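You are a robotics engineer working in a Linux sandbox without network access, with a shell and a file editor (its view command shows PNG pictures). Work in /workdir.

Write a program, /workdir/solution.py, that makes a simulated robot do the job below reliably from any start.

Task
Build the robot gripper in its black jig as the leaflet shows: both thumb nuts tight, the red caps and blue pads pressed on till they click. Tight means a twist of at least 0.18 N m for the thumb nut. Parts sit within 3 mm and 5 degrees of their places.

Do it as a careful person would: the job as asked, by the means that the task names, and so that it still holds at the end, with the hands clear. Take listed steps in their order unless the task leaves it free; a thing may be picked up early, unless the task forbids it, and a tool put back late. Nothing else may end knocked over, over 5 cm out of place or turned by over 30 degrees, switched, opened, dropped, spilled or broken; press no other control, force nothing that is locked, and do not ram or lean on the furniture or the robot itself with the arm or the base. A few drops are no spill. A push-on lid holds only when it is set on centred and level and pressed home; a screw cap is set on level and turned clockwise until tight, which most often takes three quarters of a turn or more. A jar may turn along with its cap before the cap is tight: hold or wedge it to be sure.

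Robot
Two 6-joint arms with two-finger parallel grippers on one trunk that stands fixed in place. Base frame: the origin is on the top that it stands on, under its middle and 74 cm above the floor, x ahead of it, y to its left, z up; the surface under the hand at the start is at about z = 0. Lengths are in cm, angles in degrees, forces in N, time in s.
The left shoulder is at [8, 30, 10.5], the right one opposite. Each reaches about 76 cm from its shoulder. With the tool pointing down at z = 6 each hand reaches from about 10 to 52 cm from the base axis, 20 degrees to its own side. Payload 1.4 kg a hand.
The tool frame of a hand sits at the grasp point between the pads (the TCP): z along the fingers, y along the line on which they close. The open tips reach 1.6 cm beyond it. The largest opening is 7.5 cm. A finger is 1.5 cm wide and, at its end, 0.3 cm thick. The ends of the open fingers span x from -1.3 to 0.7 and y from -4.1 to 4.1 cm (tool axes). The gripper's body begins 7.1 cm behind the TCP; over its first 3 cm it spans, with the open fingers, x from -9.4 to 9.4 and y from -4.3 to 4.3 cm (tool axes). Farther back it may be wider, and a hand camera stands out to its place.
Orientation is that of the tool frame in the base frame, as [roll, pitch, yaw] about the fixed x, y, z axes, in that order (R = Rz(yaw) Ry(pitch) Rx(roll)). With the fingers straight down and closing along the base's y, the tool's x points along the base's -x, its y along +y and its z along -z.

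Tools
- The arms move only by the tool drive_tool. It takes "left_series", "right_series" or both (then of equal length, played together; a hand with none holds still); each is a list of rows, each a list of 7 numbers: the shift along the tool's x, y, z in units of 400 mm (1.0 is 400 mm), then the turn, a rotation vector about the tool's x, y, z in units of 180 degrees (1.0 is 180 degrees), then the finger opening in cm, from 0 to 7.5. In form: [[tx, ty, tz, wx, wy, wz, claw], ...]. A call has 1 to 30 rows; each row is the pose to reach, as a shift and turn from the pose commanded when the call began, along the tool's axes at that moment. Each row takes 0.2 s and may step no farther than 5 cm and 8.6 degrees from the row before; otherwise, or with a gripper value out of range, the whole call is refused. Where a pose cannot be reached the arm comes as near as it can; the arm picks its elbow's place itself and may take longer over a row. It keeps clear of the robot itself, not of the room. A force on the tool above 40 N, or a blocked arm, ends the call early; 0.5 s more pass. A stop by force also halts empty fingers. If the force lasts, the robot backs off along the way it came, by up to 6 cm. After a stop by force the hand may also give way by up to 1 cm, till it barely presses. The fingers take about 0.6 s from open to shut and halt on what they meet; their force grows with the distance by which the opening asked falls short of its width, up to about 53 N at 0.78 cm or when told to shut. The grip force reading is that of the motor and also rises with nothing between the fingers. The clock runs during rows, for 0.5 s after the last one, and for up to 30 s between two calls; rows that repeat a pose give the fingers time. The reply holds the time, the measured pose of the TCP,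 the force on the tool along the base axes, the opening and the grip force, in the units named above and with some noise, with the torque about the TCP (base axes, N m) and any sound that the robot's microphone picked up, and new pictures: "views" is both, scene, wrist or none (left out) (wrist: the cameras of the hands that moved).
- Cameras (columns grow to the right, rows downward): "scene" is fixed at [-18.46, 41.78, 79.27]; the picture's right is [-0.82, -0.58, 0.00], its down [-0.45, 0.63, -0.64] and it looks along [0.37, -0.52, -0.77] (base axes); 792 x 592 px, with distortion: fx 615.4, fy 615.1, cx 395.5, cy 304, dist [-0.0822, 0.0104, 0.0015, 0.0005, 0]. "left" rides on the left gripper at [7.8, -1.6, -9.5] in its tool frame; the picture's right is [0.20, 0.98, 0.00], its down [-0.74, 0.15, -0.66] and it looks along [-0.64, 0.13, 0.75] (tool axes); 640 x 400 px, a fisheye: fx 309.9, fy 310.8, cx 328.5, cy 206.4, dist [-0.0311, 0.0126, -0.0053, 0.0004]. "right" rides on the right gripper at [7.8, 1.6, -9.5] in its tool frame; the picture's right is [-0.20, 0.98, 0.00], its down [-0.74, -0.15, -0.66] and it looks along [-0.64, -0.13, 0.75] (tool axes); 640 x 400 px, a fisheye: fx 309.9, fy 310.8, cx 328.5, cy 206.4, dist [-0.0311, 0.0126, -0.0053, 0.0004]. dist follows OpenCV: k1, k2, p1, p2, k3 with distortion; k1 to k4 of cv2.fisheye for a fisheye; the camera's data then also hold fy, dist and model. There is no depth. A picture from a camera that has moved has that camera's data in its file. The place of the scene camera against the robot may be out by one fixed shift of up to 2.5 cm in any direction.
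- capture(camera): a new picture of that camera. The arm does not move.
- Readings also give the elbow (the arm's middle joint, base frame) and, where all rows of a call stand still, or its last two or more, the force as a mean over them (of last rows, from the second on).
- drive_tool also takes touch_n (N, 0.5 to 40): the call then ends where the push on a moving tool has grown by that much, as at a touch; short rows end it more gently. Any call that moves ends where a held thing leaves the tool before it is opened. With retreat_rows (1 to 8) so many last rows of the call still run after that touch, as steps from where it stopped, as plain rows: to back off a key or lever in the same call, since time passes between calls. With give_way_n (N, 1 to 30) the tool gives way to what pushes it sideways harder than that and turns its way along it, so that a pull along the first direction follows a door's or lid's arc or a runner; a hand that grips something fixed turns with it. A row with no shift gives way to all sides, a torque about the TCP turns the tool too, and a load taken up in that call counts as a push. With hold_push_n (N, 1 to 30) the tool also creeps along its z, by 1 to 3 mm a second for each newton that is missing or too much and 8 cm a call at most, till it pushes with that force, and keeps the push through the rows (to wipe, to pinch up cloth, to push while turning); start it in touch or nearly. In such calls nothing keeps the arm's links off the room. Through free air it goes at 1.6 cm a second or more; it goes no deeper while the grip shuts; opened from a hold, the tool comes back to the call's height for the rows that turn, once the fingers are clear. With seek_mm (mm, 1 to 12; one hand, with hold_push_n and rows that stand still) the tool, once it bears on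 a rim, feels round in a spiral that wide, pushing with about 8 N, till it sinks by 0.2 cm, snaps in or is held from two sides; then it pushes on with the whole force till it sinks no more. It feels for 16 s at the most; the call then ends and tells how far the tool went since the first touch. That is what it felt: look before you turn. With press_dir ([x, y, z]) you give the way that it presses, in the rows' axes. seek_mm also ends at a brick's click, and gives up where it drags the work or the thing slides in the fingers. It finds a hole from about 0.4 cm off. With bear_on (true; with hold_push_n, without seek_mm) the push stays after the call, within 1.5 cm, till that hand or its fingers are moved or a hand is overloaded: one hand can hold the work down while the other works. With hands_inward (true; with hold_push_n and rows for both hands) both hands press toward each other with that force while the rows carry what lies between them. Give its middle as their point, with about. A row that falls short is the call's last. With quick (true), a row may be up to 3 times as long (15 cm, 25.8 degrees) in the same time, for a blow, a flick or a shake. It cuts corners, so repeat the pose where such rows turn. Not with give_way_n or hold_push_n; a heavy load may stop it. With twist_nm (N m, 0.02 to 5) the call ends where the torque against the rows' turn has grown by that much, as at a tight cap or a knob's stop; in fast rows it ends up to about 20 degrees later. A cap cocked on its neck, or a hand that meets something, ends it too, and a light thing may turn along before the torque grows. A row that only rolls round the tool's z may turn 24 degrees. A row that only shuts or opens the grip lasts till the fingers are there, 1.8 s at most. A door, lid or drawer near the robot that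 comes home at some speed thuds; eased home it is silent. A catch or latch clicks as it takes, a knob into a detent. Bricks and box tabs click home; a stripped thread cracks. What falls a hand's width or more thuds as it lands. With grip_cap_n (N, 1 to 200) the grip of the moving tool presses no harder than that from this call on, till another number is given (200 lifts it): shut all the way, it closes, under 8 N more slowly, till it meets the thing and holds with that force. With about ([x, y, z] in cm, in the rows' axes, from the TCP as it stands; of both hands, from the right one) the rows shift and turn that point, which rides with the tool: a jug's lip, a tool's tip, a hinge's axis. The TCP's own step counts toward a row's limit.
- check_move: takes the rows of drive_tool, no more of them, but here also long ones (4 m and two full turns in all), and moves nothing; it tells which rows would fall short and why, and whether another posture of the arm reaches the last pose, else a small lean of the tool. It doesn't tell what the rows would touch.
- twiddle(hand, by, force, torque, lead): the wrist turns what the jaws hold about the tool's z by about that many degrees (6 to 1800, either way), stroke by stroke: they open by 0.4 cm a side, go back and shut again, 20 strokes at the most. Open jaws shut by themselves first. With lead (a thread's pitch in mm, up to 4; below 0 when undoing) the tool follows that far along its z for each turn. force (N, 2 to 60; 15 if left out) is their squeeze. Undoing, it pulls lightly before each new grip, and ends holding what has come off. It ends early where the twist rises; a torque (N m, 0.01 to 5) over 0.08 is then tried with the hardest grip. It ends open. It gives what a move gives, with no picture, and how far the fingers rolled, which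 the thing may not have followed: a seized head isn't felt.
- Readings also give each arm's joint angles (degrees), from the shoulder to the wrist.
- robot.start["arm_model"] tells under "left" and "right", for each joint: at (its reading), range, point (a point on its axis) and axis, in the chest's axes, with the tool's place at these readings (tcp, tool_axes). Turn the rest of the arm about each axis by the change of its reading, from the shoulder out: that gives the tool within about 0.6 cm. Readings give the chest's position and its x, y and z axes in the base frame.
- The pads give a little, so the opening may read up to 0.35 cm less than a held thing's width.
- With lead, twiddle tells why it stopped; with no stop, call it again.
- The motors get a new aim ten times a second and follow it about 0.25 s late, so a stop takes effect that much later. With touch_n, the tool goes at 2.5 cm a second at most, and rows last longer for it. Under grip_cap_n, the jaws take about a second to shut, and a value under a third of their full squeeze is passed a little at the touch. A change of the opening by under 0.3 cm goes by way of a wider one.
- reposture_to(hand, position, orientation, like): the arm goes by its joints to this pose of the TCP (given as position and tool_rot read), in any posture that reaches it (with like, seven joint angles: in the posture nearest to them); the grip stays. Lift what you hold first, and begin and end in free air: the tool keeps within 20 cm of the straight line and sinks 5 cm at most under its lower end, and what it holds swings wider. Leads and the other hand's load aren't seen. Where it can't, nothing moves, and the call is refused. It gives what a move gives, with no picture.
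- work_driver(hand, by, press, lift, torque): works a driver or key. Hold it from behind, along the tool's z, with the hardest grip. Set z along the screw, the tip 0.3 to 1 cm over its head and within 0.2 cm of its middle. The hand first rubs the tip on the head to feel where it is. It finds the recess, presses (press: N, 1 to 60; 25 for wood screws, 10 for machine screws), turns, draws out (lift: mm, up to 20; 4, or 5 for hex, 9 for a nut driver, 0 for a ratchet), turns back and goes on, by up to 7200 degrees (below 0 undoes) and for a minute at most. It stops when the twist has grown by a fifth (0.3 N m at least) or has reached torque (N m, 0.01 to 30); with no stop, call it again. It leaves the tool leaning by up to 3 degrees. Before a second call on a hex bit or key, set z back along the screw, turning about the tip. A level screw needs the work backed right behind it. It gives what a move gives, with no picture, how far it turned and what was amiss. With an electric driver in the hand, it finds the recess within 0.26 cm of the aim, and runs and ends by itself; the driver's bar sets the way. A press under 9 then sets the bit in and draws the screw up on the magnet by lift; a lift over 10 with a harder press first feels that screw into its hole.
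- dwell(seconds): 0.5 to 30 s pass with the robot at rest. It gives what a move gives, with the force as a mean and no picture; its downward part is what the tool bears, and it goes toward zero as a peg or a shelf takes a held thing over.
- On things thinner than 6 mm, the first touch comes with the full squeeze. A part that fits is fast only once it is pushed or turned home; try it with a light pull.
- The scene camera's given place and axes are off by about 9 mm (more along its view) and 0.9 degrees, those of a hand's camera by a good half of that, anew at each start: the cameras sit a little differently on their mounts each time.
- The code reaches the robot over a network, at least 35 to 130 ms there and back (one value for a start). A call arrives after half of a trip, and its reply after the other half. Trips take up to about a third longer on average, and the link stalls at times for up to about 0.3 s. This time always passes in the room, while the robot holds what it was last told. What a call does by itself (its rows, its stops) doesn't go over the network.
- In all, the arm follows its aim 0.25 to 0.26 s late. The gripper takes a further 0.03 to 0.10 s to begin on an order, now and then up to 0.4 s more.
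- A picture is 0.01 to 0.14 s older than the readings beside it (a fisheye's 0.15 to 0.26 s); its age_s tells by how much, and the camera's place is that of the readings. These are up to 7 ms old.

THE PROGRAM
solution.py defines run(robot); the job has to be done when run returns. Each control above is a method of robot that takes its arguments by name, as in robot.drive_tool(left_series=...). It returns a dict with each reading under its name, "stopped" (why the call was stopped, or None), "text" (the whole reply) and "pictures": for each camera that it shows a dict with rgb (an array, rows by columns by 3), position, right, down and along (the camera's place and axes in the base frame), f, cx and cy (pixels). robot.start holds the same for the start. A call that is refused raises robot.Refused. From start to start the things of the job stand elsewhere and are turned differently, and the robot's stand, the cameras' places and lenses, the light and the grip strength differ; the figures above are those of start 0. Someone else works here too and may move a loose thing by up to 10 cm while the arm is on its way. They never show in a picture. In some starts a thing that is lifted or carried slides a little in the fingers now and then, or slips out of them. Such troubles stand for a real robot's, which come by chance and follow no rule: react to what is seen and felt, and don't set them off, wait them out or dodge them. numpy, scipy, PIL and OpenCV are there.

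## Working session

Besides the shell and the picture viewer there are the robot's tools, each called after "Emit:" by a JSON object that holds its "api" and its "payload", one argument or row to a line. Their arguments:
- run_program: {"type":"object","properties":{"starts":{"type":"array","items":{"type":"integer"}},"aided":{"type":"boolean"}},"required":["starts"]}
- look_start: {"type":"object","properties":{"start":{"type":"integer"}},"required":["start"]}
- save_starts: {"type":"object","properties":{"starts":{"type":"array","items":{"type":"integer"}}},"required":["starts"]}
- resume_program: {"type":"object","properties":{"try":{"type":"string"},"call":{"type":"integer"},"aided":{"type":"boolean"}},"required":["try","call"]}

Start 0 reads:
time: 0.0
left_position: [39.74, 29.58, 11.2]
left_tool_rot: [-179.6, -1.1, -180.0]
left_contact_force: [1.3, -0.5, -0.1]
left_torque: [-0.02, 0.02, -0.01]
left_grip_width: 7.49
left_finger_force: 0.0
left_joint angles: [0.4, 25.6, 0.0, 76.3, 79.2, 89.5, 0.4]
left_elbow: [19.39, 29.9, 34.3]
right_position: [39.79, -29.63, 11.89]
right_tool_rot: [179.6, -1.9, 179.8]
right_contact_force: [-0.3, -0.2, 0.0]
right_torque: [-0.01, 0.02, 0.03]
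right_grip_width: 7.49
right_finger_force: 0.1
right_joint angles: [0.4, 26.6, 0.0, 73.4, 81.9, 89.6, 0.6]
right_elbow: [19.81, -29.89, 34.11]
chest position: [-0.01, -0.0, 10.5]
chest axes: [[1.0, 0.0, 0.0], [0.0, 1.0, 0.0], [0.0, 0.0, 1.0]]
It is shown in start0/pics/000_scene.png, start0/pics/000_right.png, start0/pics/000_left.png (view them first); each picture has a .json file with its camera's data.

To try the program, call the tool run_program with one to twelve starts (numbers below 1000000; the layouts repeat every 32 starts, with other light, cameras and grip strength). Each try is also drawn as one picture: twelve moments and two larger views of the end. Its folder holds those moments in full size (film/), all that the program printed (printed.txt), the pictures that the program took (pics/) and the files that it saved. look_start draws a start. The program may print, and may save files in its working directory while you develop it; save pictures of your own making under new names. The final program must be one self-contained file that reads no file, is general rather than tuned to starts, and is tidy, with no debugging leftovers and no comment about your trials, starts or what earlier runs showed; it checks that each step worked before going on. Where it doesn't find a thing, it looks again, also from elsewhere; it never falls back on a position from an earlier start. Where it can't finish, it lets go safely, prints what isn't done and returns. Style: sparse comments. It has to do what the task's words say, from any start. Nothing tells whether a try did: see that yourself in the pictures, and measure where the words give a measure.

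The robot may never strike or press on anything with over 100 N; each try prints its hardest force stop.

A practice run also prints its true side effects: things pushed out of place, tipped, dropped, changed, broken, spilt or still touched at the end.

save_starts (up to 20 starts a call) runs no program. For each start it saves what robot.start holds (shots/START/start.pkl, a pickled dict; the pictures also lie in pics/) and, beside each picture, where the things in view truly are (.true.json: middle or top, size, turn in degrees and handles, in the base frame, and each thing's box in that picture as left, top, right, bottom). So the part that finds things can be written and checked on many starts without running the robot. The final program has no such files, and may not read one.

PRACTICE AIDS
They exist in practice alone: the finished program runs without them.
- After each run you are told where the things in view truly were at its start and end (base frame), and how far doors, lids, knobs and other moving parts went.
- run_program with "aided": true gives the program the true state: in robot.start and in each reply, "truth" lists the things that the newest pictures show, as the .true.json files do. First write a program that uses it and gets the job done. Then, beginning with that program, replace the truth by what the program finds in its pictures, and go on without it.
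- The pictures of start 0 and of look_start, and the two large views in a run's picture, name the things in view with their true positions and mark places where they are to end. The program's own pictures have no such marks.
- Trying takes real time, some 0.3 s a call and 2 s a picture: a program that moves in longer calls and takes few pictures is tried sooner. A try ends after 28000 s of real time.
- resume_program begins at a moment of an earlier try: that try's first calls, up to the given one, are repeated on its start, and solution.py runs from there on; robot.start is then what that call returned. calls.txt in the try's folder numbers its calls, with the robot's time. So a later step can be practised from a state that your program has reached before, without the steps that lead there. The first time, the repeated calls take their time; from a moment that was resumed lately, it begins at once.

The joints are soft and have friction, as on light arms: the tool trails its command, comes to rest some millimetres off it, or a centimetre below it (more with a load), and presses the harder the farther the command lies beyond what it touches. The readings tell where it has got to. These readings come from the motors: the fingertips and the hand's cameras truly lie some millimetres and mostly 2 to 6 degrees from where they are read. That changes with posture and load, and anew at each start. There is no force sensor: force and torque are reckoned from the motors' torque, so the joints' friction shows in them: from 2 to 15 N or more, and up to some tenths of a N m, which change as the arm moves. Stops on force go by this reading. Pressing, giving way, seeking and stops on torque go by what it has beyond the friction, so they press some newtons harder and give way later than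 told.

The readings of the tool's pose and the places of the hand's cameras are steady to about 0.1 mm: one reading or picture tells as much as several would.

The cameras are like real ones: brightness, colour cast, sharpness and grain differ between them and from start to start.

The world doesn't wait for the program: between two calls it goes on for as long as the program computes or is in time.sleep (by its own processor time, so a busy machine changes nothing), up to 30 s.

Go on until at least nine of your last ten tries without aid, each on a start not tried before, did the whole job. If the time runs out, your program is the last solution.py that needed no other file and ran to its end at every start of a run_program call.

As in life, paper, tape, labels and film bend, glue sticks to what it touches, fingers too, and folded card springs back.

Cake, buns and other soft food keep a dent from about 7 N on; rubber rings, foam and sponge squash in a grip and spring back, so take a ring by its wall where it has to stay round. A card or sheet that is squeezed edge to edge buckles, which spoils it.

```bash
cd /workdir; ls -laR . | head -50; cat start0/pics/*.json; nproc; free -g; python3 -c "import cv2, numpy, scipy; print(cv2.__version__, numpy.__version__, scipy.__version__)"
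```

```text
.:
total 16
drwxr-xr-x  4 agent agent 4096 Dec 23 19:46 .
drwxr-xr-x 22 root  root  4096 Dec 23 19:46 ..
drwxr-xr-x  2 agent agent 4096 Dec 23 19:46 pics
drwxr-xr-x  3 agent agent 4096 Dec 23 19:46 start0

./pics:
total 8
drwxr-xr-x 2 agent agent 4096 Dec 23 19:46 .
drwxr-xr-x 4 agent agent 4096 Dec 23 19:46 ..

./start0:
total 12
drwxr-xr-x 3 agent agent 4096 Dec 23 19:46 .
drwxr-xr-x 4 agent agent 4096 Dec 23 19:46 ..
drwxr-xr-x 2 agent agent 4096 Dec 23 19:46 pics

./start0/pics:
total 1208
drwxr-xr-x 2 agent agent   4096 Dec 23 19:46 .
drwxr-xr-x 3 agent agent   4096 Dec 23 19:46 ..
-rw-r--r-- 1 agent agent    270 Jan  1  1970 000_left.json
-rw-r--r-- 1 agent agent 348973 Jan  1  1970 000_left.png
-rw-r--r-- 1 agent agent    272 Jan  1  1970 000_right.json
-rw-r--r-- 1 agent agent 285402 Jan  1  1970 000_right.png
-rw-r--r-- 1 agent agent    274 Jan  1  1970 000_scene.json
-rw-r--r-- 1 agent agent 574030 Jan  1  1970 000_scene.png
{"position": [32.15, 28.1, 20.95], "right": [-0.2033, 0.9791, -0.0043], "down": [0.7504, 0.1587, 0.6417], "along": [0.629, 0.1272, -0.767], "f": 309.9, "cx": 328.5, "cy": 206.4, "fy": 310.8, "dist": [-0.0311, 0.0126, -0.0053, 0.0004], "model": "fisheye", "age_s": 0.173}{"position": [32.29, -28.2, 21.54], "right": [0.2057, 0.9786, -0.0001], "down": [0.7585, -0.1594, 0.6318], "along": [0.6183, -0.13, -0.7752], "f": 309.9, "cx": 328.5, "cy": 206.4, "fy": 310.8, "dist": [-0.0311, 0.0126, -0.0053, 0.0004], "model": "fisheye", "age_s": 0.174}{"position": [-18.46, 41.78, 79.27], "right": [-0.8164, -0.5774, 0.0], "down": [-0.4457, 0.6302, -0.6357], "along": [0.3671, -0.519, -0.7719], "f": 615.4, "cx": 395.5, "cy": 304.0, "fy": 615.1, "dist": [-0.0822, 0.0104, 0.0015, 0.0005, 0], "model": "radial", "age_s": 0.056}2
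               total        used        free      shared  buff/cache   available
Mem:               3           0           3           0           0           3
Swap:              0           0           0
4.12.0 2.3.5 1.16.1
```

View /workdir/start0/pics/000_scene.png

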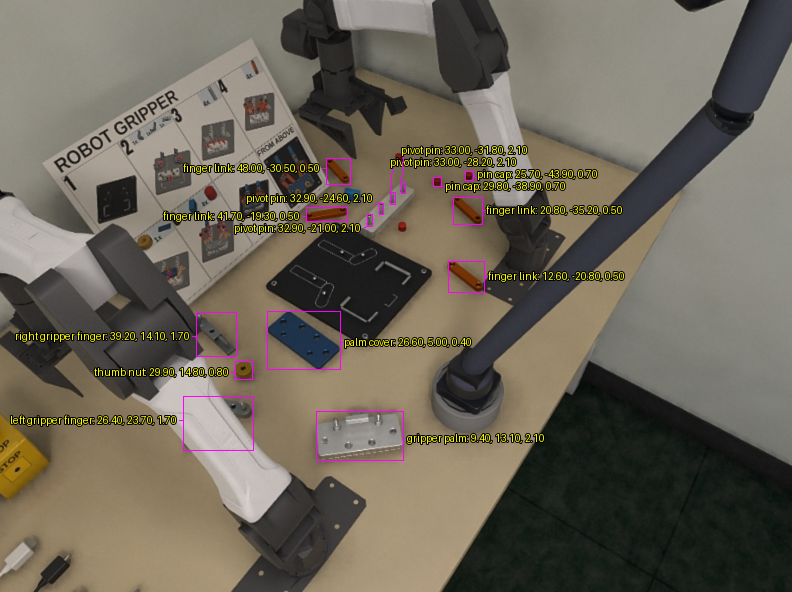

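View /workdir/start0/pics/000_left.png

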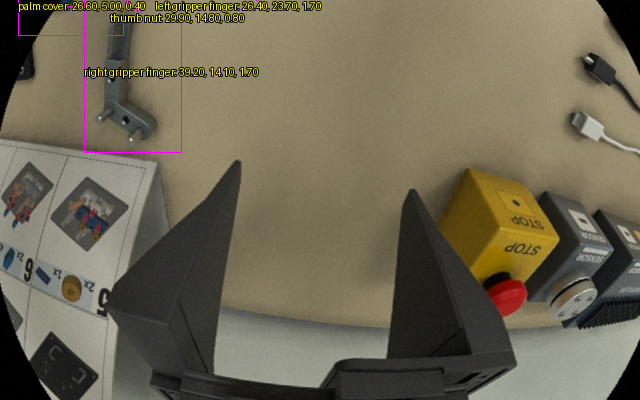

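View /workdir/start0/pics/000_right.png

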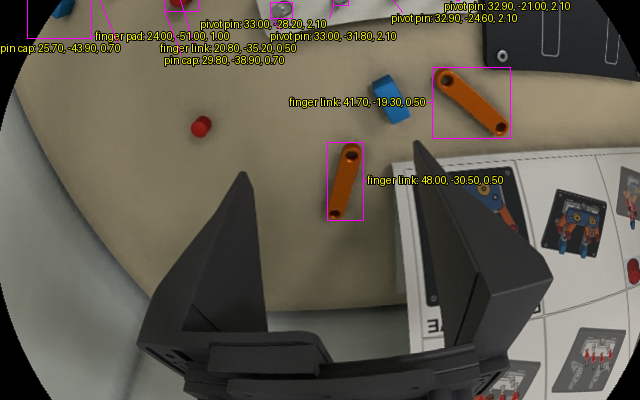

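Emit:
{"api": "save_starts", "payload": {
  "starts": [0,1,2,3,4,5,6,7,8,9,10,11,12,13,14,15,16,17,18,19]
}}

```text
shots/0: start.pkl, pics/000_scene.true.json, pics/000_right.true.json, pics/000_left.true.json
shots/1: start.pkl, pics/000_scene.true.json, pics/000_right.true.json, pics/000_left.true.json
shots/2: start.pkl, pics/000_scene.true.json, pics/000_right.true.json, pics/000_left.true.json
shots/3: start.pkl, pics/000_scene.true.json, pics/000_right.true.json, pics/000_left.true.json
shots/4: start.pkl, pics/000_scene.true.json, pics/000_right.true.json, pics/000_left.true.json
shots/5: start.pkl, pics/000_scene.true.json, pics/000_right.true.json, pics/000_left.true.json
shots/6: start.pkl, pics/000_scene.true.json, pics/000_right.true.json, pics/000_left.true.json
shots/7: start.pkl, pics/000_scene.true.json, pics/000_right.true.json, pics/000_left.true.json
shots/8: start.pkl, pics/000_scene.true.json, pics/000_right.true.json, pics/000_left.true.json
shots/9: start.pkl, pics/000_scene.true.json, pics/000_right.true.json, pics/000_left.true.json
shots/10: start.pkl, pics/000_scene.true.json, pics/000_right.true.json, pics/000_left.true.json
shots/11: start.pkl, pics/000_scene.true.json, pics/000_right.true.json, pics/000_left.true.json
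shots/12: start.pkl, pics/000_scene.true.json, pics/000_right.true.json, pics/000_left.true.json
shots/13: start.pkl, pics/000_scene.true.json, pics/000_right.true.json, pics/000_left.true.json
shots/14: start.pkl, pics/000_scene.true.json, pics/000_right.true.json, pics/000_left.true.json
shots/15: start.pkl, pics/000_scene.true.json, pics/000_right.true.json, pics/000_left.true.json
shots/16: start.pkl, pics/000_scene.true.json, pics/000_right.true.json, pics/000_left.true.json
shots/17: start.pkl, pics/000_scene.true.json, pics/000_right.true.json, pics/000_left.true.json
shots/18: start.pkl, pics/000_scene.true.json, pics/000_right.true.json, pics/000_left.true.json
shots/19: start.pkl, pics/000_scene.true.json, pics/000_right.true.json, pics/000_left.true.json
```

Emit:
{"api": "look_start", "payload": {
  "start": 1
}}

```text
time: 0.0
left_position: [39.53, 29.73, 11.71]
left_tool_rot: [-179.9, -1.6, -179.9]
left_contact_force: [0.3, -0.2, 0.2]
left_torque: [0.0, 0.0, 0.02]
left_grip_width: 7.5
left_finger_force: 0.0
left_joint angles: [0.4, 25.6, 0.0, 75.2, 80.8, 89.9, 0.5]
left_elbow: [19.43, 29.89, 34.31]
right_position: [20.82, -62.36, 11.77]
right_tool_rot: [-178.5, -0.3, 179.6]
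right_contact_force: [-0.5, -0.2, -0.1]
right_torque: [-0.02, 0.02, -0.02]
right_grip_width: 7.5
right_finger_force: 0.0
right_joint angles: [-58.8, 22.2, 0.0, 79.7, 77.0, 91.0, -58.5]
right_elbow: [12.19, -40.2, 34.88]
chest position: [-0.0, -0.01, 10.51]
chest axes: [[1.0, 0.0, 0.0], [0.0, 1.0, 0.0], [0.0, 0.0, 1.0]]
pictures: runs/002_start1/pics/000_scene.png, runs/002_start1/pics/000_right.png, runs/002_start1/pics/000_left.png
```

```bash
cd /workdir; ls shots/0 shots/0/pics; for c in scene left right; do cat shots/0/pics/000_$c.true.json; echo; echo; done; python3 -c "
import pickle
d=pickle.load(open('shots/0/start.pkl','rb'))
for k,v in d.items():
    if k!='pictures': print(k,':',v)
for k,v in d['pictures'].items(): print(k,{a:(b if a!='rgb' else b.shape) for a,b in v.items()})
"
```

```text
shots/0:
pics
start.pkl

shots/0/pics:
000_left.json
000_left.png
000_left.true.json
000_right.json
000_right.png
000_right.true.json
000_scene.json
000_scene.png
000_scene.true.json
{"time_s": 0.0, "things": [{"name": "gripper palm", "centre": [9.4, 13.1, 2.1], "size": [11.6, 5.8, 4.1], "yaw": 44.0, "tilt": 0, "foot_top_z": [0.0, 4.1], "box": [316, 411, 403, 460]}, {"name": "left gripper finger", "centre": [26.4, 23.7, 1.7], "size": [4.9, 9.7, 3.3], "yaw": 3.0, "tilt": 0, "foot_top_z": [0.0, 3.3], "box": [183, 396, 253, 450]}, {"name": "right gripper finger", "centre": [39.2, 14.1, 1.7], "size": [4.9, 9.7, 3.3], "yaw": 82.0, "tilt": 0, "foot_top_z": [0.0, 3.3], "box": [196, 312, 236, 356]}, {"name": "pivot pin", "centre": [32.9, -21.0, 2.1], "size": [0.8, 0.8, 3.3], "yaw": -89.0, "tilt": 0, "foot_top_z": [0.4, 3.7], "box": [367, 214, 372, 226]}, {"name": "finger link", "centre": [41.7, -19.3, 0.5], "size": [1.6, 7.8, 1.0], "yaw": -41.0, "tilt": 0, "foot_top_z": [0.0, 1.0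], "box": [306, 207, 347, 221]}, {"name": "pivot pin", "centre": [32.9, -24.6, 2.1], "size": [0.8, 0.8, 3.3], "yaw": -89.0, "tilt": 0, "foot_top_z": [0.4, 3.7], "box": [379, 203, 383, 214]}, {"name": "finger link", "centre": [48.0, -30.5, 0.5], "size": [1.6, 7.8, 1.0], "yaw": 68.0, "tilt": 0, "foot_top_z": [0.0, 1.0], "box": [326, 158, 350, 184]}, {"name": "pivot pin", "centre": [33.0, -28.2, 2.1], "size": [0.8, 0.8, 3.3], "yaw": -89.0, "tilt": 0, "foot_top_z": [0.4, 3.7], "box": [390, 192, 395, 204]}, {"name": "finger link", "centre": [12.6, -20.8, 0.5], "size": [1.6, 7.8, 1.0], "yaw": -104.0, "tilt": 0, "foot_top_z": [0.0, 1.0], "box": [448, 261, 484, 292]}, {"name": "pivot pin", "centre": [33.0, -31.8, 2.1], "size": [0.8, 0.8, 3.3], "yaw": -89.0, "tilt": 0, "foot_top_z": [0.4, 3.7], "box": [401, 182, 405, 193]}, {"name": "finger link", "centre": [20.8, -35.2, 0.5], "size": [1.6, 7.8, 1.0], "yaw": -111.0, "tilt": 0, "foot_top_z": [0.0, 1.0], "box": [453, 197, 482, 224]}, {"name": "palm cover", "centre": [26.6, 5.0, 0.4], "size": [11.6, 5.0, 0.8], "yaw": 176.0, "tilt": 0, "foot_top_z": [0.0, 0.8], "box": [267, 311, 340, 369]}, {"name": "finger pad", "centre": [24.0, -51.0, 1.0], "size": [1.5, 3.0, 2.0], "yaw": -54.0, "tilt": 0, "foot_top_z": [0.0, 2.0]}, {"name": "pin cap", "centre": [25.7, -43.9, 0.7], "size": [1.5, 1.5, 1.4], "yaw": -43.0, "tilt": 0, "foot_top_z": [0.0, 1.4], "box": [465, 171, 473, 180]}, {"name": "pin cap", "centre": [29.8, -38.9, 0.7], "size": [1.5, 1.5, 1.4], "yaw": 17.0, "tilt": 0, "foot_top_z": [0.0, 1.4], "box": [433, 177, 441, 186]}, {"name": "thumb nut", "centre": [29.9, 14.8, 0.8], "size": [2.6, 2.6, 1.5], "yaw": 170.0, "tilt": 0, "foot_top_z": [0.0, 1.5], "box": [235, 361, 252, 379]}]}

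{"time_s": 0.0, "things": [{"name": "gripper palm", "centre": [9.4, 13.1, 2.1], "size": [11.6, 5.8, 4.1], "yaw": 44.0, "tilt": 0, "foot_top_z": [0.0, 4.1]}, {"name": "left gripper finger", "centre": [26.4, 23.7, 1.7], "size": [4.9, 9.7, 3.3], "yaw": 3.0, "tilt": 0, "foot_top_z": [0.0, 3.3], "box": [155, -135, 360, -26]}, {"name": "right gripper finger", "centre": [39.2, 14.1, 1.7], "size": [4.9, 9.7, 3.3], "yaw": 82.0, "tilt": 0, "foot_top_z": [0.0, 3.3], "box": [84, -5, 181, 152]}, {"name": "pivot pin", "centre": [32.9, -21.0, 2.1], "size": [0.8, 0.8, 3.3], "yaw": -89.0, "tilt": 0, "foot_top_z": [0.4, 3.7]}, {"name": "finger link", "centre": [41.7, -19.3, 0.5], "size": [1.6, 7.8, 1.0], "yaw": -41.0, "tilt": 0, "foot_top_z": [0.0, 1.0]}, {"name": "pivot pin", "centre": [32.9, -24.6, 2.1], "size": [0.8, 0.8, 3.3], "yaw": -89.0, "tilt": 0, "foot_top_z": [0.4, 3.7]}, {"name": "finger link", "centre": [48.0, -30.5, 0.5], "size": [1.6, 7.8, 1.0], "yaw": 68.0, "tilt": 0, "foot_top_z": [0.0, 1.0]}, {"name": "pivot pin", "centre": [33.0, -28.2, 2.1], "size": [0.8, 0.8, 3.3], "yaw": -89.0, "tilt": 0, "foot_top_z": [0.4, 3.7]}, {"name": "finger link", "centre": [12.6, -20.8, 0.5], "size": [1.6, 7.8, 1.0], "yaw": -104.0, "tilt": 0, "foot_top_z": [0.0, 1.0]}, {"name": "pivot pin", "centre": [33.0, -31.8, 2.1], "size": [0.8, 0.8, 3.3], "yaw": -89.0, "tilt": 0, "foot_top_z": [0.4, 3.7]}, {"name": "finger link", "centre": [20.8, -35.2, 0.5], "size": [1.6, 7.8, 1.0], "yaw": -111.0, "tilt": 0, "foot_top_z": [0.0, 1.0]}, {"name": "palm cover", "centre": [26.6, 5.0, 0.4], "size": [11.6, 5.0, 0.8], "yaw": 176.0, "tilt": 0, "foot_top_z": [0.0, 0.8], "box": [18, -91, 123, 35]}, {"name": "finger pad", "centre": [24.0, -51.0, 1.0], "size": [1.5, 3.0, 2.0], "yaw": -54.0, "tilt": 0, "foot_top_z":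 [0.0, 2.0]}, {"name": "pin cap", "centre": [25.7, -43.9, 0.7], "size": [1.5, 1.5, 1.4], "yaw": -43.0, "tilt": 0, "foot_top_z": [0.0, 1.4]}, {"name": "pin cap", "centre": [29.8, -38.9, 0.7], "size": [1.5, 1.5, 1.4], "yaw": 17.0, "tilt": 0, "foot_top_z": [0.0, 1.4]}, {"name": "thumb nut", "centre": [29.9, 14.8, 0.8], "size": [2.6, 2.6, 1.5], "yaw": 170.0, "tilt": 0, "foot_top_z": [0.0, 1.5], "box": [110, -70, 172, -12]}]}

{"time_s": 0.0, "things": [{"name": "gripper palm", "centre": [9.4, 13.1, 2.1], "size": [11.6, 5.8, 4.1], "yaw": 44.0, "tilt": 0, "foot_top_z": [0.0, 4.1]}, {"name": "left gripper finger", "centre": [26.4, 23.7, 1.7], "size": [4.9, 9.7, 3.3], "yaw": 3.0, "tilt": 0, "foot_top_z": [0.0, 3.3]}, {"name": "right gripper finger", "centre": [39.2, 14.1, 1.7], "size": [4.9, 9.7, 3.3], "yaw": 82.0, "tilt": 0, "foot_top_z": [0.0, 3.3]}, {"name": "pivot pin", "centre": [32.9, -21.0, 2.1], "size": [0.8, 0.8, 3.3], "yaw": -89.0, "tilt": 0, "foot_top_z": [0.4, 3.7], "box": [444, -23, 474, -2]}, {"name": "finger link", "centre": [41.7, -19.3, 0.5], "size": [1.6, 7.8, 1.0], "yaw": -41.0, "tilt": 0, "foot_top_z": [0.0, 1.0], "box": [432, 67, 510, 138]}, {"name": "pivot pin", "centre": [32.9, -24.6, 2.1], "size": [0.8, 0.8, 3.3], "yaw": -89.0, "tilt": 0, "foot_top_z": [0.4, 3.7], "box": [391, -19, 413, -3]}, {"name": "finger link", "centre": [48.0, -30.5, 0.5], "size": [1.6, 7.8, 1.0], "yaw": 68.0, "tilt": 0, "foot_top_z": [0.0, 1.0], "box": [327, 142, 363, 220]}, {"name": "pivot pin", "centre": [33.0, -28.2, 2.1], "size": [0.8, 0.8, 3.3], "yaw": -89.0, "tilt": 0, "foot_top_z": [0.4, 3.7], "box": [333, -10, 348, 5]}, {"name": "finger link", "centre": [12.6, -20.8, 0.5], "size": [1.6, 7.8, 1.0], "yaw": -104.0, "tilt": 0, "foot_top_z": [0.0, 1.0]}, {"name": "pivot pin", "centre":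 [33.0, -31.8, 2.1], "size": [0.8, 0.8, 3.3], "yaw": -89.0, "tilt": 0, "foot_top_z": [0.4, 3.7], "box": [270, 2, 292, 18]}, {"name": "finger link", "centre": [20.8, -35.2, 0.5], "size": [1.6, 7.8, 1.0], "yaw": -111.0, "tilt": 0, "foot_top_z": [0.0, 1.0], "box": [160, -125, 227, -66]}, {"name": "palm cover", "centre": [26.6, 5.0, 0.4], "size": [11.6, 5.0, 0.8], "yaw": 176.0, "tilt": 0, "foot_top_z": [0.0, 0.8]}, {"name": "finger pad", "centre": [24.0, -51.0, 1.0], "size": [1.5, 3.0, 2.0], "yaw": -54.0, "tilt": 0, "foot_top_z": [0.0, 2.0], "box": [27, -33, 91, 38]}, {"name": "pin cap", "centre": [25.7, -43.9, 0.7], "size": [1.5, 1.5, 1.4], "yaw": -43.0, "tilt": 0, "foot_top_z": [0.0, 1.4], "box": [98, -39, 136, -4]}, {"name": "pin cap", "centre": [29.8, -38.9, 0.7], "size": [1.5, 1.5, 1.4], "yaw": 17.0, "tilt": 0, "foot_top_z": [0.0, 1.4], "box": [164, -18, 198, 11]}, {"name": "thumb nut", "centre": [29.9, 14.8, 0.8], "size": [2.6, 2.6, 1.5], "yaw": 170.0, "tilt": 0, "foot_top_z": [0.0, 1.5]}]}

stopped : None
text : time: 0.0
left_position: [39.74, 29.58, 11.2]
left_tool_rot: [-179.6, -1.1, -180.0]
left_contact_force: [1.3, -0.5, -0.1]
left_torque: [-0.02, 0.02, -0.01]
left_grip_width: 7.49
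left_finger_force: 0.0
left_joint angles: [0.4, 25.6, 0.0, 76.3, 79.2, 89.5, 0.4]
left_elbow: [19.39, 29.9, 34.3]
right_position: [39.79, -29.63, 11.89]
right_tool_rot: [179.6, -1.9, 179.8]
right_contact_force: [-0.3, -0.2, 0.0]
right_torque: [-0.01, 0.02, 0.03]
right_grip_width: 7.49
right_finger_force: 0.1
right_joint angles: [0.4, 26.6, 0.0, 73.4, 81.9, 89.6, 0.6]
right_elbow: [19.81, -29.89, 34.11]
chest position: [-0.01, -0.0, 10.5]
chest axes: [[1.0, 0.0, 0.0], [0.0, 1.0, 0.0], [0.0, 0.0, 1.0]]
time : 0.0
left_position : [39.74, 29.58, 11.2]
left_tool_rot : [-179.6, -1.1, -180.0]
left_contact_force : [1.3, -0.5, -0.1]
left_torque : [-0.02, 0.02, -0.01]
left_grip_width : 7.49
left_finger_force : 0.0
left_joint angles : [0.4, 25.6, 0.0, 76.3, 79.2, 89.5, 0.4]
left_elbow : [19.39, 29.9, 34.3]
right_position : [39.79, -29.63, 11.89]
right_tool_rot : [179.6, -1.9, 179.8]
right_contact_force : [-0.3, -0.2, 0.0]
right_torque : [-0.01, 0.02, 0.03]
right_grip_width : 7.49
right_finger_force : 0.1
right_joint angles : [0.4, 26.6, 0.0, 73.4, 81.9, 89.6, 0.6]
right_elbow : [19.81, -29.89, 34.11]
chest position : [-0.01, -0.0, 10.5]
chest axes : [[1.0, 0.0, 0.0], [0.0, 1.0, 0.0], [0.0, 0.0, 1.0]]
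arm_model : {'left': {'at': [0.43, 25.6, 0.0, 76.29, 79.25, 89.55, 0.44], 'range': [[-148.0, 173.0], [-88.0, 118.0], [0.0, 0.0], [2.0, 175.0], [-88.0, 88.0], [2.0, 178.0], [-118.0, 118.0]], 'point': [[6.0, 30.0, -4.09], [8.0, 29.98, 0.0], [8.0, 29.98, 0.0], [19.41, 29.9, 23.81], [44.62, 29.71, 24.64], [48.42, 29.68, 17.16], [44.4, 29.69, 13.71]], 'axis': [[0.0, 0.0, -1.0], [0.0075, 1.0, 0.0], [0.0, 0.0, 0.0], [0.0075, 1.0, 0.0], [0.0075, 1.0, 0.0], [0.9998, -0.0075, -0.0199], [0.0199, 0.0077, 0.9998]], 'slides': [False, False, False, False, False, False, False], 'tcp': [39.74, 29.58, 0.7], 'tool_axes': [[-0.9998, -0.0002, 0.0199], [-0.0004, 1.0, -0.0077], [-0.0199, -0.0077, -0.9998]]}, 'right': {'at': [0.38, 26.59, 0.0, 73.39, 81.91, 89.6, 0.56], 'range': [[-148.0, 173.0], [-88.0, 118.0], [0.0, 0.0], [2.0, 175.0], [-88.0, 88.0], [2.0, 178.0], [-118.0, 118.0]], 'point': [[6.0, -30.0, -4.09], [8.0, -29.98, 0.0], [8.0, -29.98, 0.0], [19.82, -29.91, 23.61], [44.99, -29.74, 25.27], [48.69, -29.72, 17.75], [44.63, -29.72, 14.35]], 'axis': [[0.0, 0.0, 1.0], [-0.0066, 1.0, 0.0], [0.0, 0.0, 0.0], [-0.0066, 1.0, 0.0], [-0.0066, 1.0, 0.0], [-0.9994, -0.0066, 0.0331], [-0.0331, 0.0068, -0.9994]], 'slides': [False, False, False, False, False, False, False], 'tcp': [39.79, -29.62, 1.4], 'tool_axes': [[-0.9994, 0.0031, 0.0331], [0.0034, 1.0, 0.0067], [-0.0331, 0.0068, -0.9994]]}}
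scene {'position': array([-18.46,  41.78,  79.27]), 'right': array([-0.8164, -0.5774,  0.    ]), 'down': array([-0.4457,  0.6302, -0.6357]), 'along': array([ 0.3671, -0.519 , -0.7719]), 'f': 615.4, 'cx': 395.5, 'cy': 304.0, 'fy': 615.1, 'dist': array([-0.0822,  0.0104,  0.0015,  0.0005,  0.    ]), 'model': 'radial', 'age_s': 0.056, 'rgb': (592, 792, 3)}
right {'position': array([ 32.29, -28.2 ,  21.54]), 'right': array([ 2.057e-01,  9.786e-01, -1.000e-04]), 'down': array([ 0.7585, -0.1594,  0.6318]), 'along': array([ 0.6183, -0.13  , -0.7752]), 'f': 309.9, 'cx': 328.5, 'cy': 206.4, 'fy': 310.8, 'dist': array([-0.0311,  0.0126, -0.0053,  0.0004]), 'model': 'fisheye', 'age_s': 0.174, 'rgb': (400, 640, 3)}
left {'position': array([32.15, 28.1 , 20.95]), 'right': array([-0.2033,  0.9791, -0.0043]), 'down': array([0.7504, 0.1587, 0.6417]), 'along': array([ 0.629 ,  0.1272, -0.767 ]), 'f': 309.9, 'cx': 328.5, 'cy': 206.4, 'fy': 310.8, 'dist': array([-0.0311,  0.0126, -0.0053,  0.0004]), 'model': 'fisheye', 'age_s': 0.173, 'rgb': (400, 640, 3)}
```

View /workdir/runs/002_start1/pics/000_scene.png

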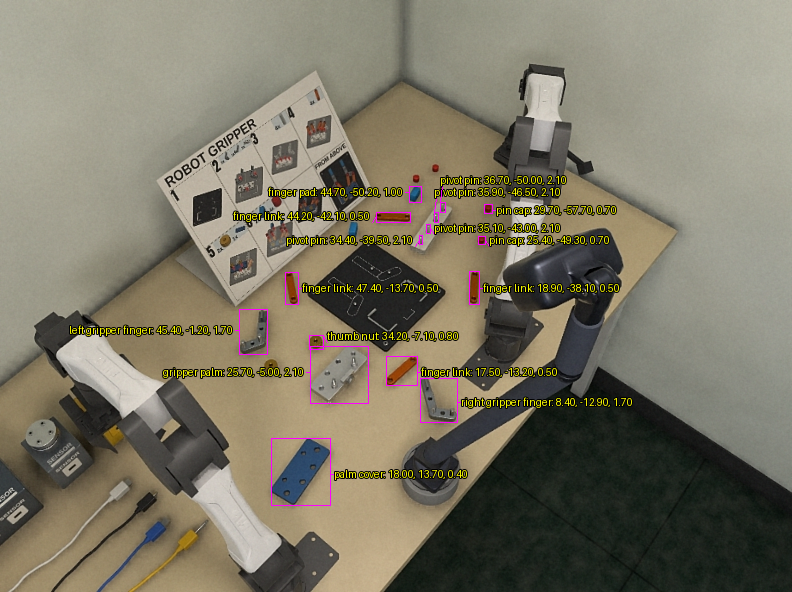

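Emit:
{"api": "save_starts", "payload": {
  "starts": [20,21,22,23,24,25,26,27,28,29,30,31]
}}

```text
shots/20: start.pkl, pics/000_scene.true.json, pics/000_right.true.json, pics/000_left.true.json
shots/21: start.pkl, pics/000_scene.true.json, pics/000_right.true.json, pics/000_left.true.json
shots/22: start.pkl, pics/000_scene.true.json, pics/000_right.true.json, pics/000_left.true.json
shots/23: start.pkl, pics/000_scene.true.json, pics/000_right.true.json, pics/000_left.true.json
shots/24: start.pkl, pics/000_scene.true.json, pics/000_right.true.json, pics/000_left.true.json
shots/25: start.pkl, pics/000_scene.true.json, pics/000_right.true.json, pics/000_left.true.json
shots/26: start.pkl, pics/000_scene.true.json, pics/000_right.true.json, pics/000_left.true.json
shots/27: start.pkl, pics/000_scene.true.json, pics/000_right.true.json, pics/000_left.true.json
shots/28: start.pkl, pics/000_scene.true.json, pics/000_right.true.json, pics/000_left.true.json
shots/29: start.pkl, pics/000_scene.true.json, pics/000_right.true.json, pics/000_left.true.json
shots/30: start.pkl, pics/000_scene.true.json, pics/000_right.true.json, pics/000_left.true.json
shots/31: start.pkl, pics/000_scene.true.json, pics/000_right.true.json, pics/000_left.true.json
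```

```bash
cd /workdir; mkdir -p v; cat > mont.py <<'E'
import pickle,cv2,numpy as np
for k in range(4):
    ims=[]
    for s in range(k*8,k*8+8):
        d=pickle.load(open(f'shots/{s}/start.pkl','rb'))
        im=d['pictures']['scene']['rgb'][:,:,::-1].copy()
        im=cv2.resize(im,(594,444),interpolation=cv2.INTER_AREA)
        cv2.putText(im,str(s),(10,30),0,1,(0,0,255),2)
        ims.append(im)
        p=d['pictures']['scene']
        print(s,d['left_position'],d['right_position'],p['position'],p['along'],p['f'],d['chest position'], d['pictures']['left']['f'])
    ims.append(np.zeros_like(ims[0]))
    cv2.imwrite(f'v/m{k}.png',np.vstack([np.hstack(ims[i*3:i*3+3]) for i in range(3)]))
E
python3 mont.py
```

```text
0 [39.74, 29.58, 11.2] [39.79, -29.63, 11.89] [-18.46  41.78  79.27] [ 0.3671 -0.519  -0.7719] 615.4 [-0.01, -0.0, 10.5] 309.9
1 [39.53, 29.73, 11.71] [20.82, -62.36, 11.77] [-25.79  42.05 123.68] [ 0.367  -0.431  -0.8244] 748.3 [-0.0, -0.01, 10.51] 309.9
2 [39.86, 29.64, 11.2] [18.82, -62.96, 11.75] [-32.69  33.05  80.3 ] [ 0.5006 -0.5457 -0.672 ] 625.4 [-0.0, 0.01, 10.48] 309.9
3 [39.76, 29.66, 11.27] [39.9, -29.66, 11.9] [-10.09 -33.9   91.8 ] [ 0.3391  0.3974 -0.8527] 594.3 [-0.0, 0.0, 10.5] 309.9
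4 [39.91, 29.63, 11.16] [39.82, -29.63, 12.01] [-11.65  39.33  94.03] [ 0.3444 -0.3906 -0.8537] 649.7 [-0.01, -0.01, 10.49] 309.9
5 [39.74, 29.62, 11.24] [18.83, -63.01, 11.76] [-18.31  32.6   86.63] [ 0.4447 -0.4964 -0.7455] 562.1 [0.02, 0.0, 10.49] 309.9
6 [39.7, 29.67, 11.24] [39.89, -29.7, 11.89] [-29.33  45.46  79.75] [ 0.5503 -0.4673 -0.6919] 748.3 [0.01, 0.0, 10.5] 309.9
7 [39.95, 29.61, 10.73] [15.9, -54.31, 12.49] [-25.18  32.22  87.03] [ 0.4271 -0.5694 -0.7024] 677.8 [-0.0, -0.0, 10.49] 309.9
8 [39.85, 29.62, 11.24] [18.91, -62.99, 11.79] [-5.98 43.85 85.8 ] [ 0.2418 -0.6362 -0.7327] 731.5 [-0.03, 0.01, 10.5] 309.9
9 [39.72, 29.66, 11.85] [39.93, -29.6, 11.9] [-13.07   2.97 104.5 ] [ 0.4143 -0.0386 -0.9093] 748.3 [-0.01, 0.01, 10.48] 309.9
10 [18.84, 63.1, 11.08] [39.89, -29.63, 11.91] [ 12.02 -48.56  92.61] [ 0.1662  0.6287 -0.7597] 553.8 [0.0, -0.01, 10.5] 309.9
11 [39.77, 29.63, 10.27] [40.03, -29.66, 11.67] [ 8.15 58.8  81.55] [ 0.1667 -0.6235 -0.7639] 604.8 [0.01, 0.01, 10.5] 309.9
12 [39.68, 29.64, 11.21] [39.84, -29.63, 11.89] [-36.71  86.03 139.28] [ 0.3816 -0.5017 -0.7763] 748.3 [-0.0, -0.0, 10.49] 309.9
13 [39.73, 29.62, 10.98] [40.01, -29.66, 11.67] [-41.85  71.1   88.08] [ 0.5404 -0.6035 -0.5863] 748.3 [0.0, -0.0, 10.49] 309.9
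14 [39.44, 29.63, 12.16] [39.56, -29.67, 12.53] [-14.24  26.82 142.57] [ 0.2356 -0.1691 -0.957 ] 748.3 [0.0, 0.01, 10.49] 309.9
15 [39.82, 29.64, 11.21] [39.86, -29.71, 11.87] [-4.04 47.55 92.81] [ 0.2375 -0.3688 -0.8986] 570.5 [0.04, 0.01, 10.5] 309.9
16 [39.85, 29.69, 11.26] [39.79, -29.66, 11.98] [-58.55  95.84  54.45] [ 0.6319 -0.693  -0.3471] 748.3 [0.0, -0.0, 10.51] 309.9
17 [39.89, 29.6, 11.19] [39.82, -29.68, 11.88] [-21.22  37.14  85.18] [ 0.4443 -0.5026 -0.7416] 748.3 [0.01, -0.02, 10.5] 309.9
18 [39.75, 29.61, 11.26] [18.77, -63.08, 11.8] [-28.27  49.46  66.16] [ 0.5934 -0.6197 -0.5136] 702.5 [0.0, 0.0, 10.51] 309.9
19 [39.71, 29.64, 11.84] [8.44, -64.28, 12.46] [-8.26 53.61 73.95] [ 0.3391 -0.7044 -0.6236] 678.6 [0.02, 0.0, 10.5] 309.9
20 [39.72, 29.7, 11.18] [39.84, -29.65, 11.88] [ 6.96 37.63 89.05] [ 0.1509 -0.5468 -0.8235] 748.3 [0.0, 0.0, 10.49] 309.9
21 [39.73, 29.68, 11.06] [40.02, -29.6, 11.94] [-44.83  99.16 130.29] [ 0.4098 -0.5805 -0.7036] 748.3 [-0.01, -0.0, 10.5] 309.9
22 [39.74, 29.62, 11.21] [39.85, -29.62, 11.85] [-28.26  69.47  89.65] [ 0.4971 -0.5618 -0.6613] 748.3 [-0.0, -0.0, 10.5] 309.9
23 [39.91, 29.62, 11.7] [39.79, -29.62, 11.98] [  8.68  -7.45 104.17] [ 0.0985  0.1246 -0.9873] 519.4 [0.01, -0.02, 10.5] 309.9
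24 [39.23, 29.65, 11.54] [39.84, -29.71, 11.87] [ -0.45  19.04 110.68] [ 0.292  -0.0686 -0.9539] 546.9 [0.01, -0.0, 10.5] 309.9
25 [39.72, 29.6, 11.82] [39.91, -29.64, 11.88] [-11.07  45.52  87.66] [ 0.3426 -0.4455 -0.8271] 696.2 [0.0, 0.01, 10.5] 309.9
26 [39.82, 29.59, 11.19] [39.85, -29.61, 11.83] [-44.13  59.63  99.06] [ 0.5334 -0.5235 -0.6644] 748.3 [0.0, -0.01, 10.5] 309.9
27 [39.82, 29.64, 10.67] [39.95, -29.68, 11.63] [ -0.65   7.54 105.7 ] [ 0.3099  0.0199 -0.9506] 748.3 [-0.0, -0.0, 10.49] 309.9
28 [39.95, 29.66, 10.97] [39.8, -29.68, 11.91] [ -8.75  15.18 138.55] [ 0.2239 -0.1181 -0.9674] 740.2 [-0.01, 0.01, 10.51] 309.9
29 [39.79, 29.63, 11.21] [39.83, -29.65, 11.91] [  8.24  33.33 105.96] [ 0.1219 -0.2091 -0.9703] 551.2 [-0.0, -0.02, 10.51] 309.9
30 [39.65, 29.6, 11.21] [39.87, -29.67, 11.9] [-32.04  47.43  62.37] [ 0.6237 -0.5709 -0.5339] 716.9 [-0.0, 0.02, 10.51] 309.9
31 [39.85, 29.59, 11.75] [39.49, -29.68, 12.46] [  0.75  12.55 107.39] [ 0.2402  0.0076 -0.9707] 677.1 [0.01, -0.01, 10.52] 309.9
```

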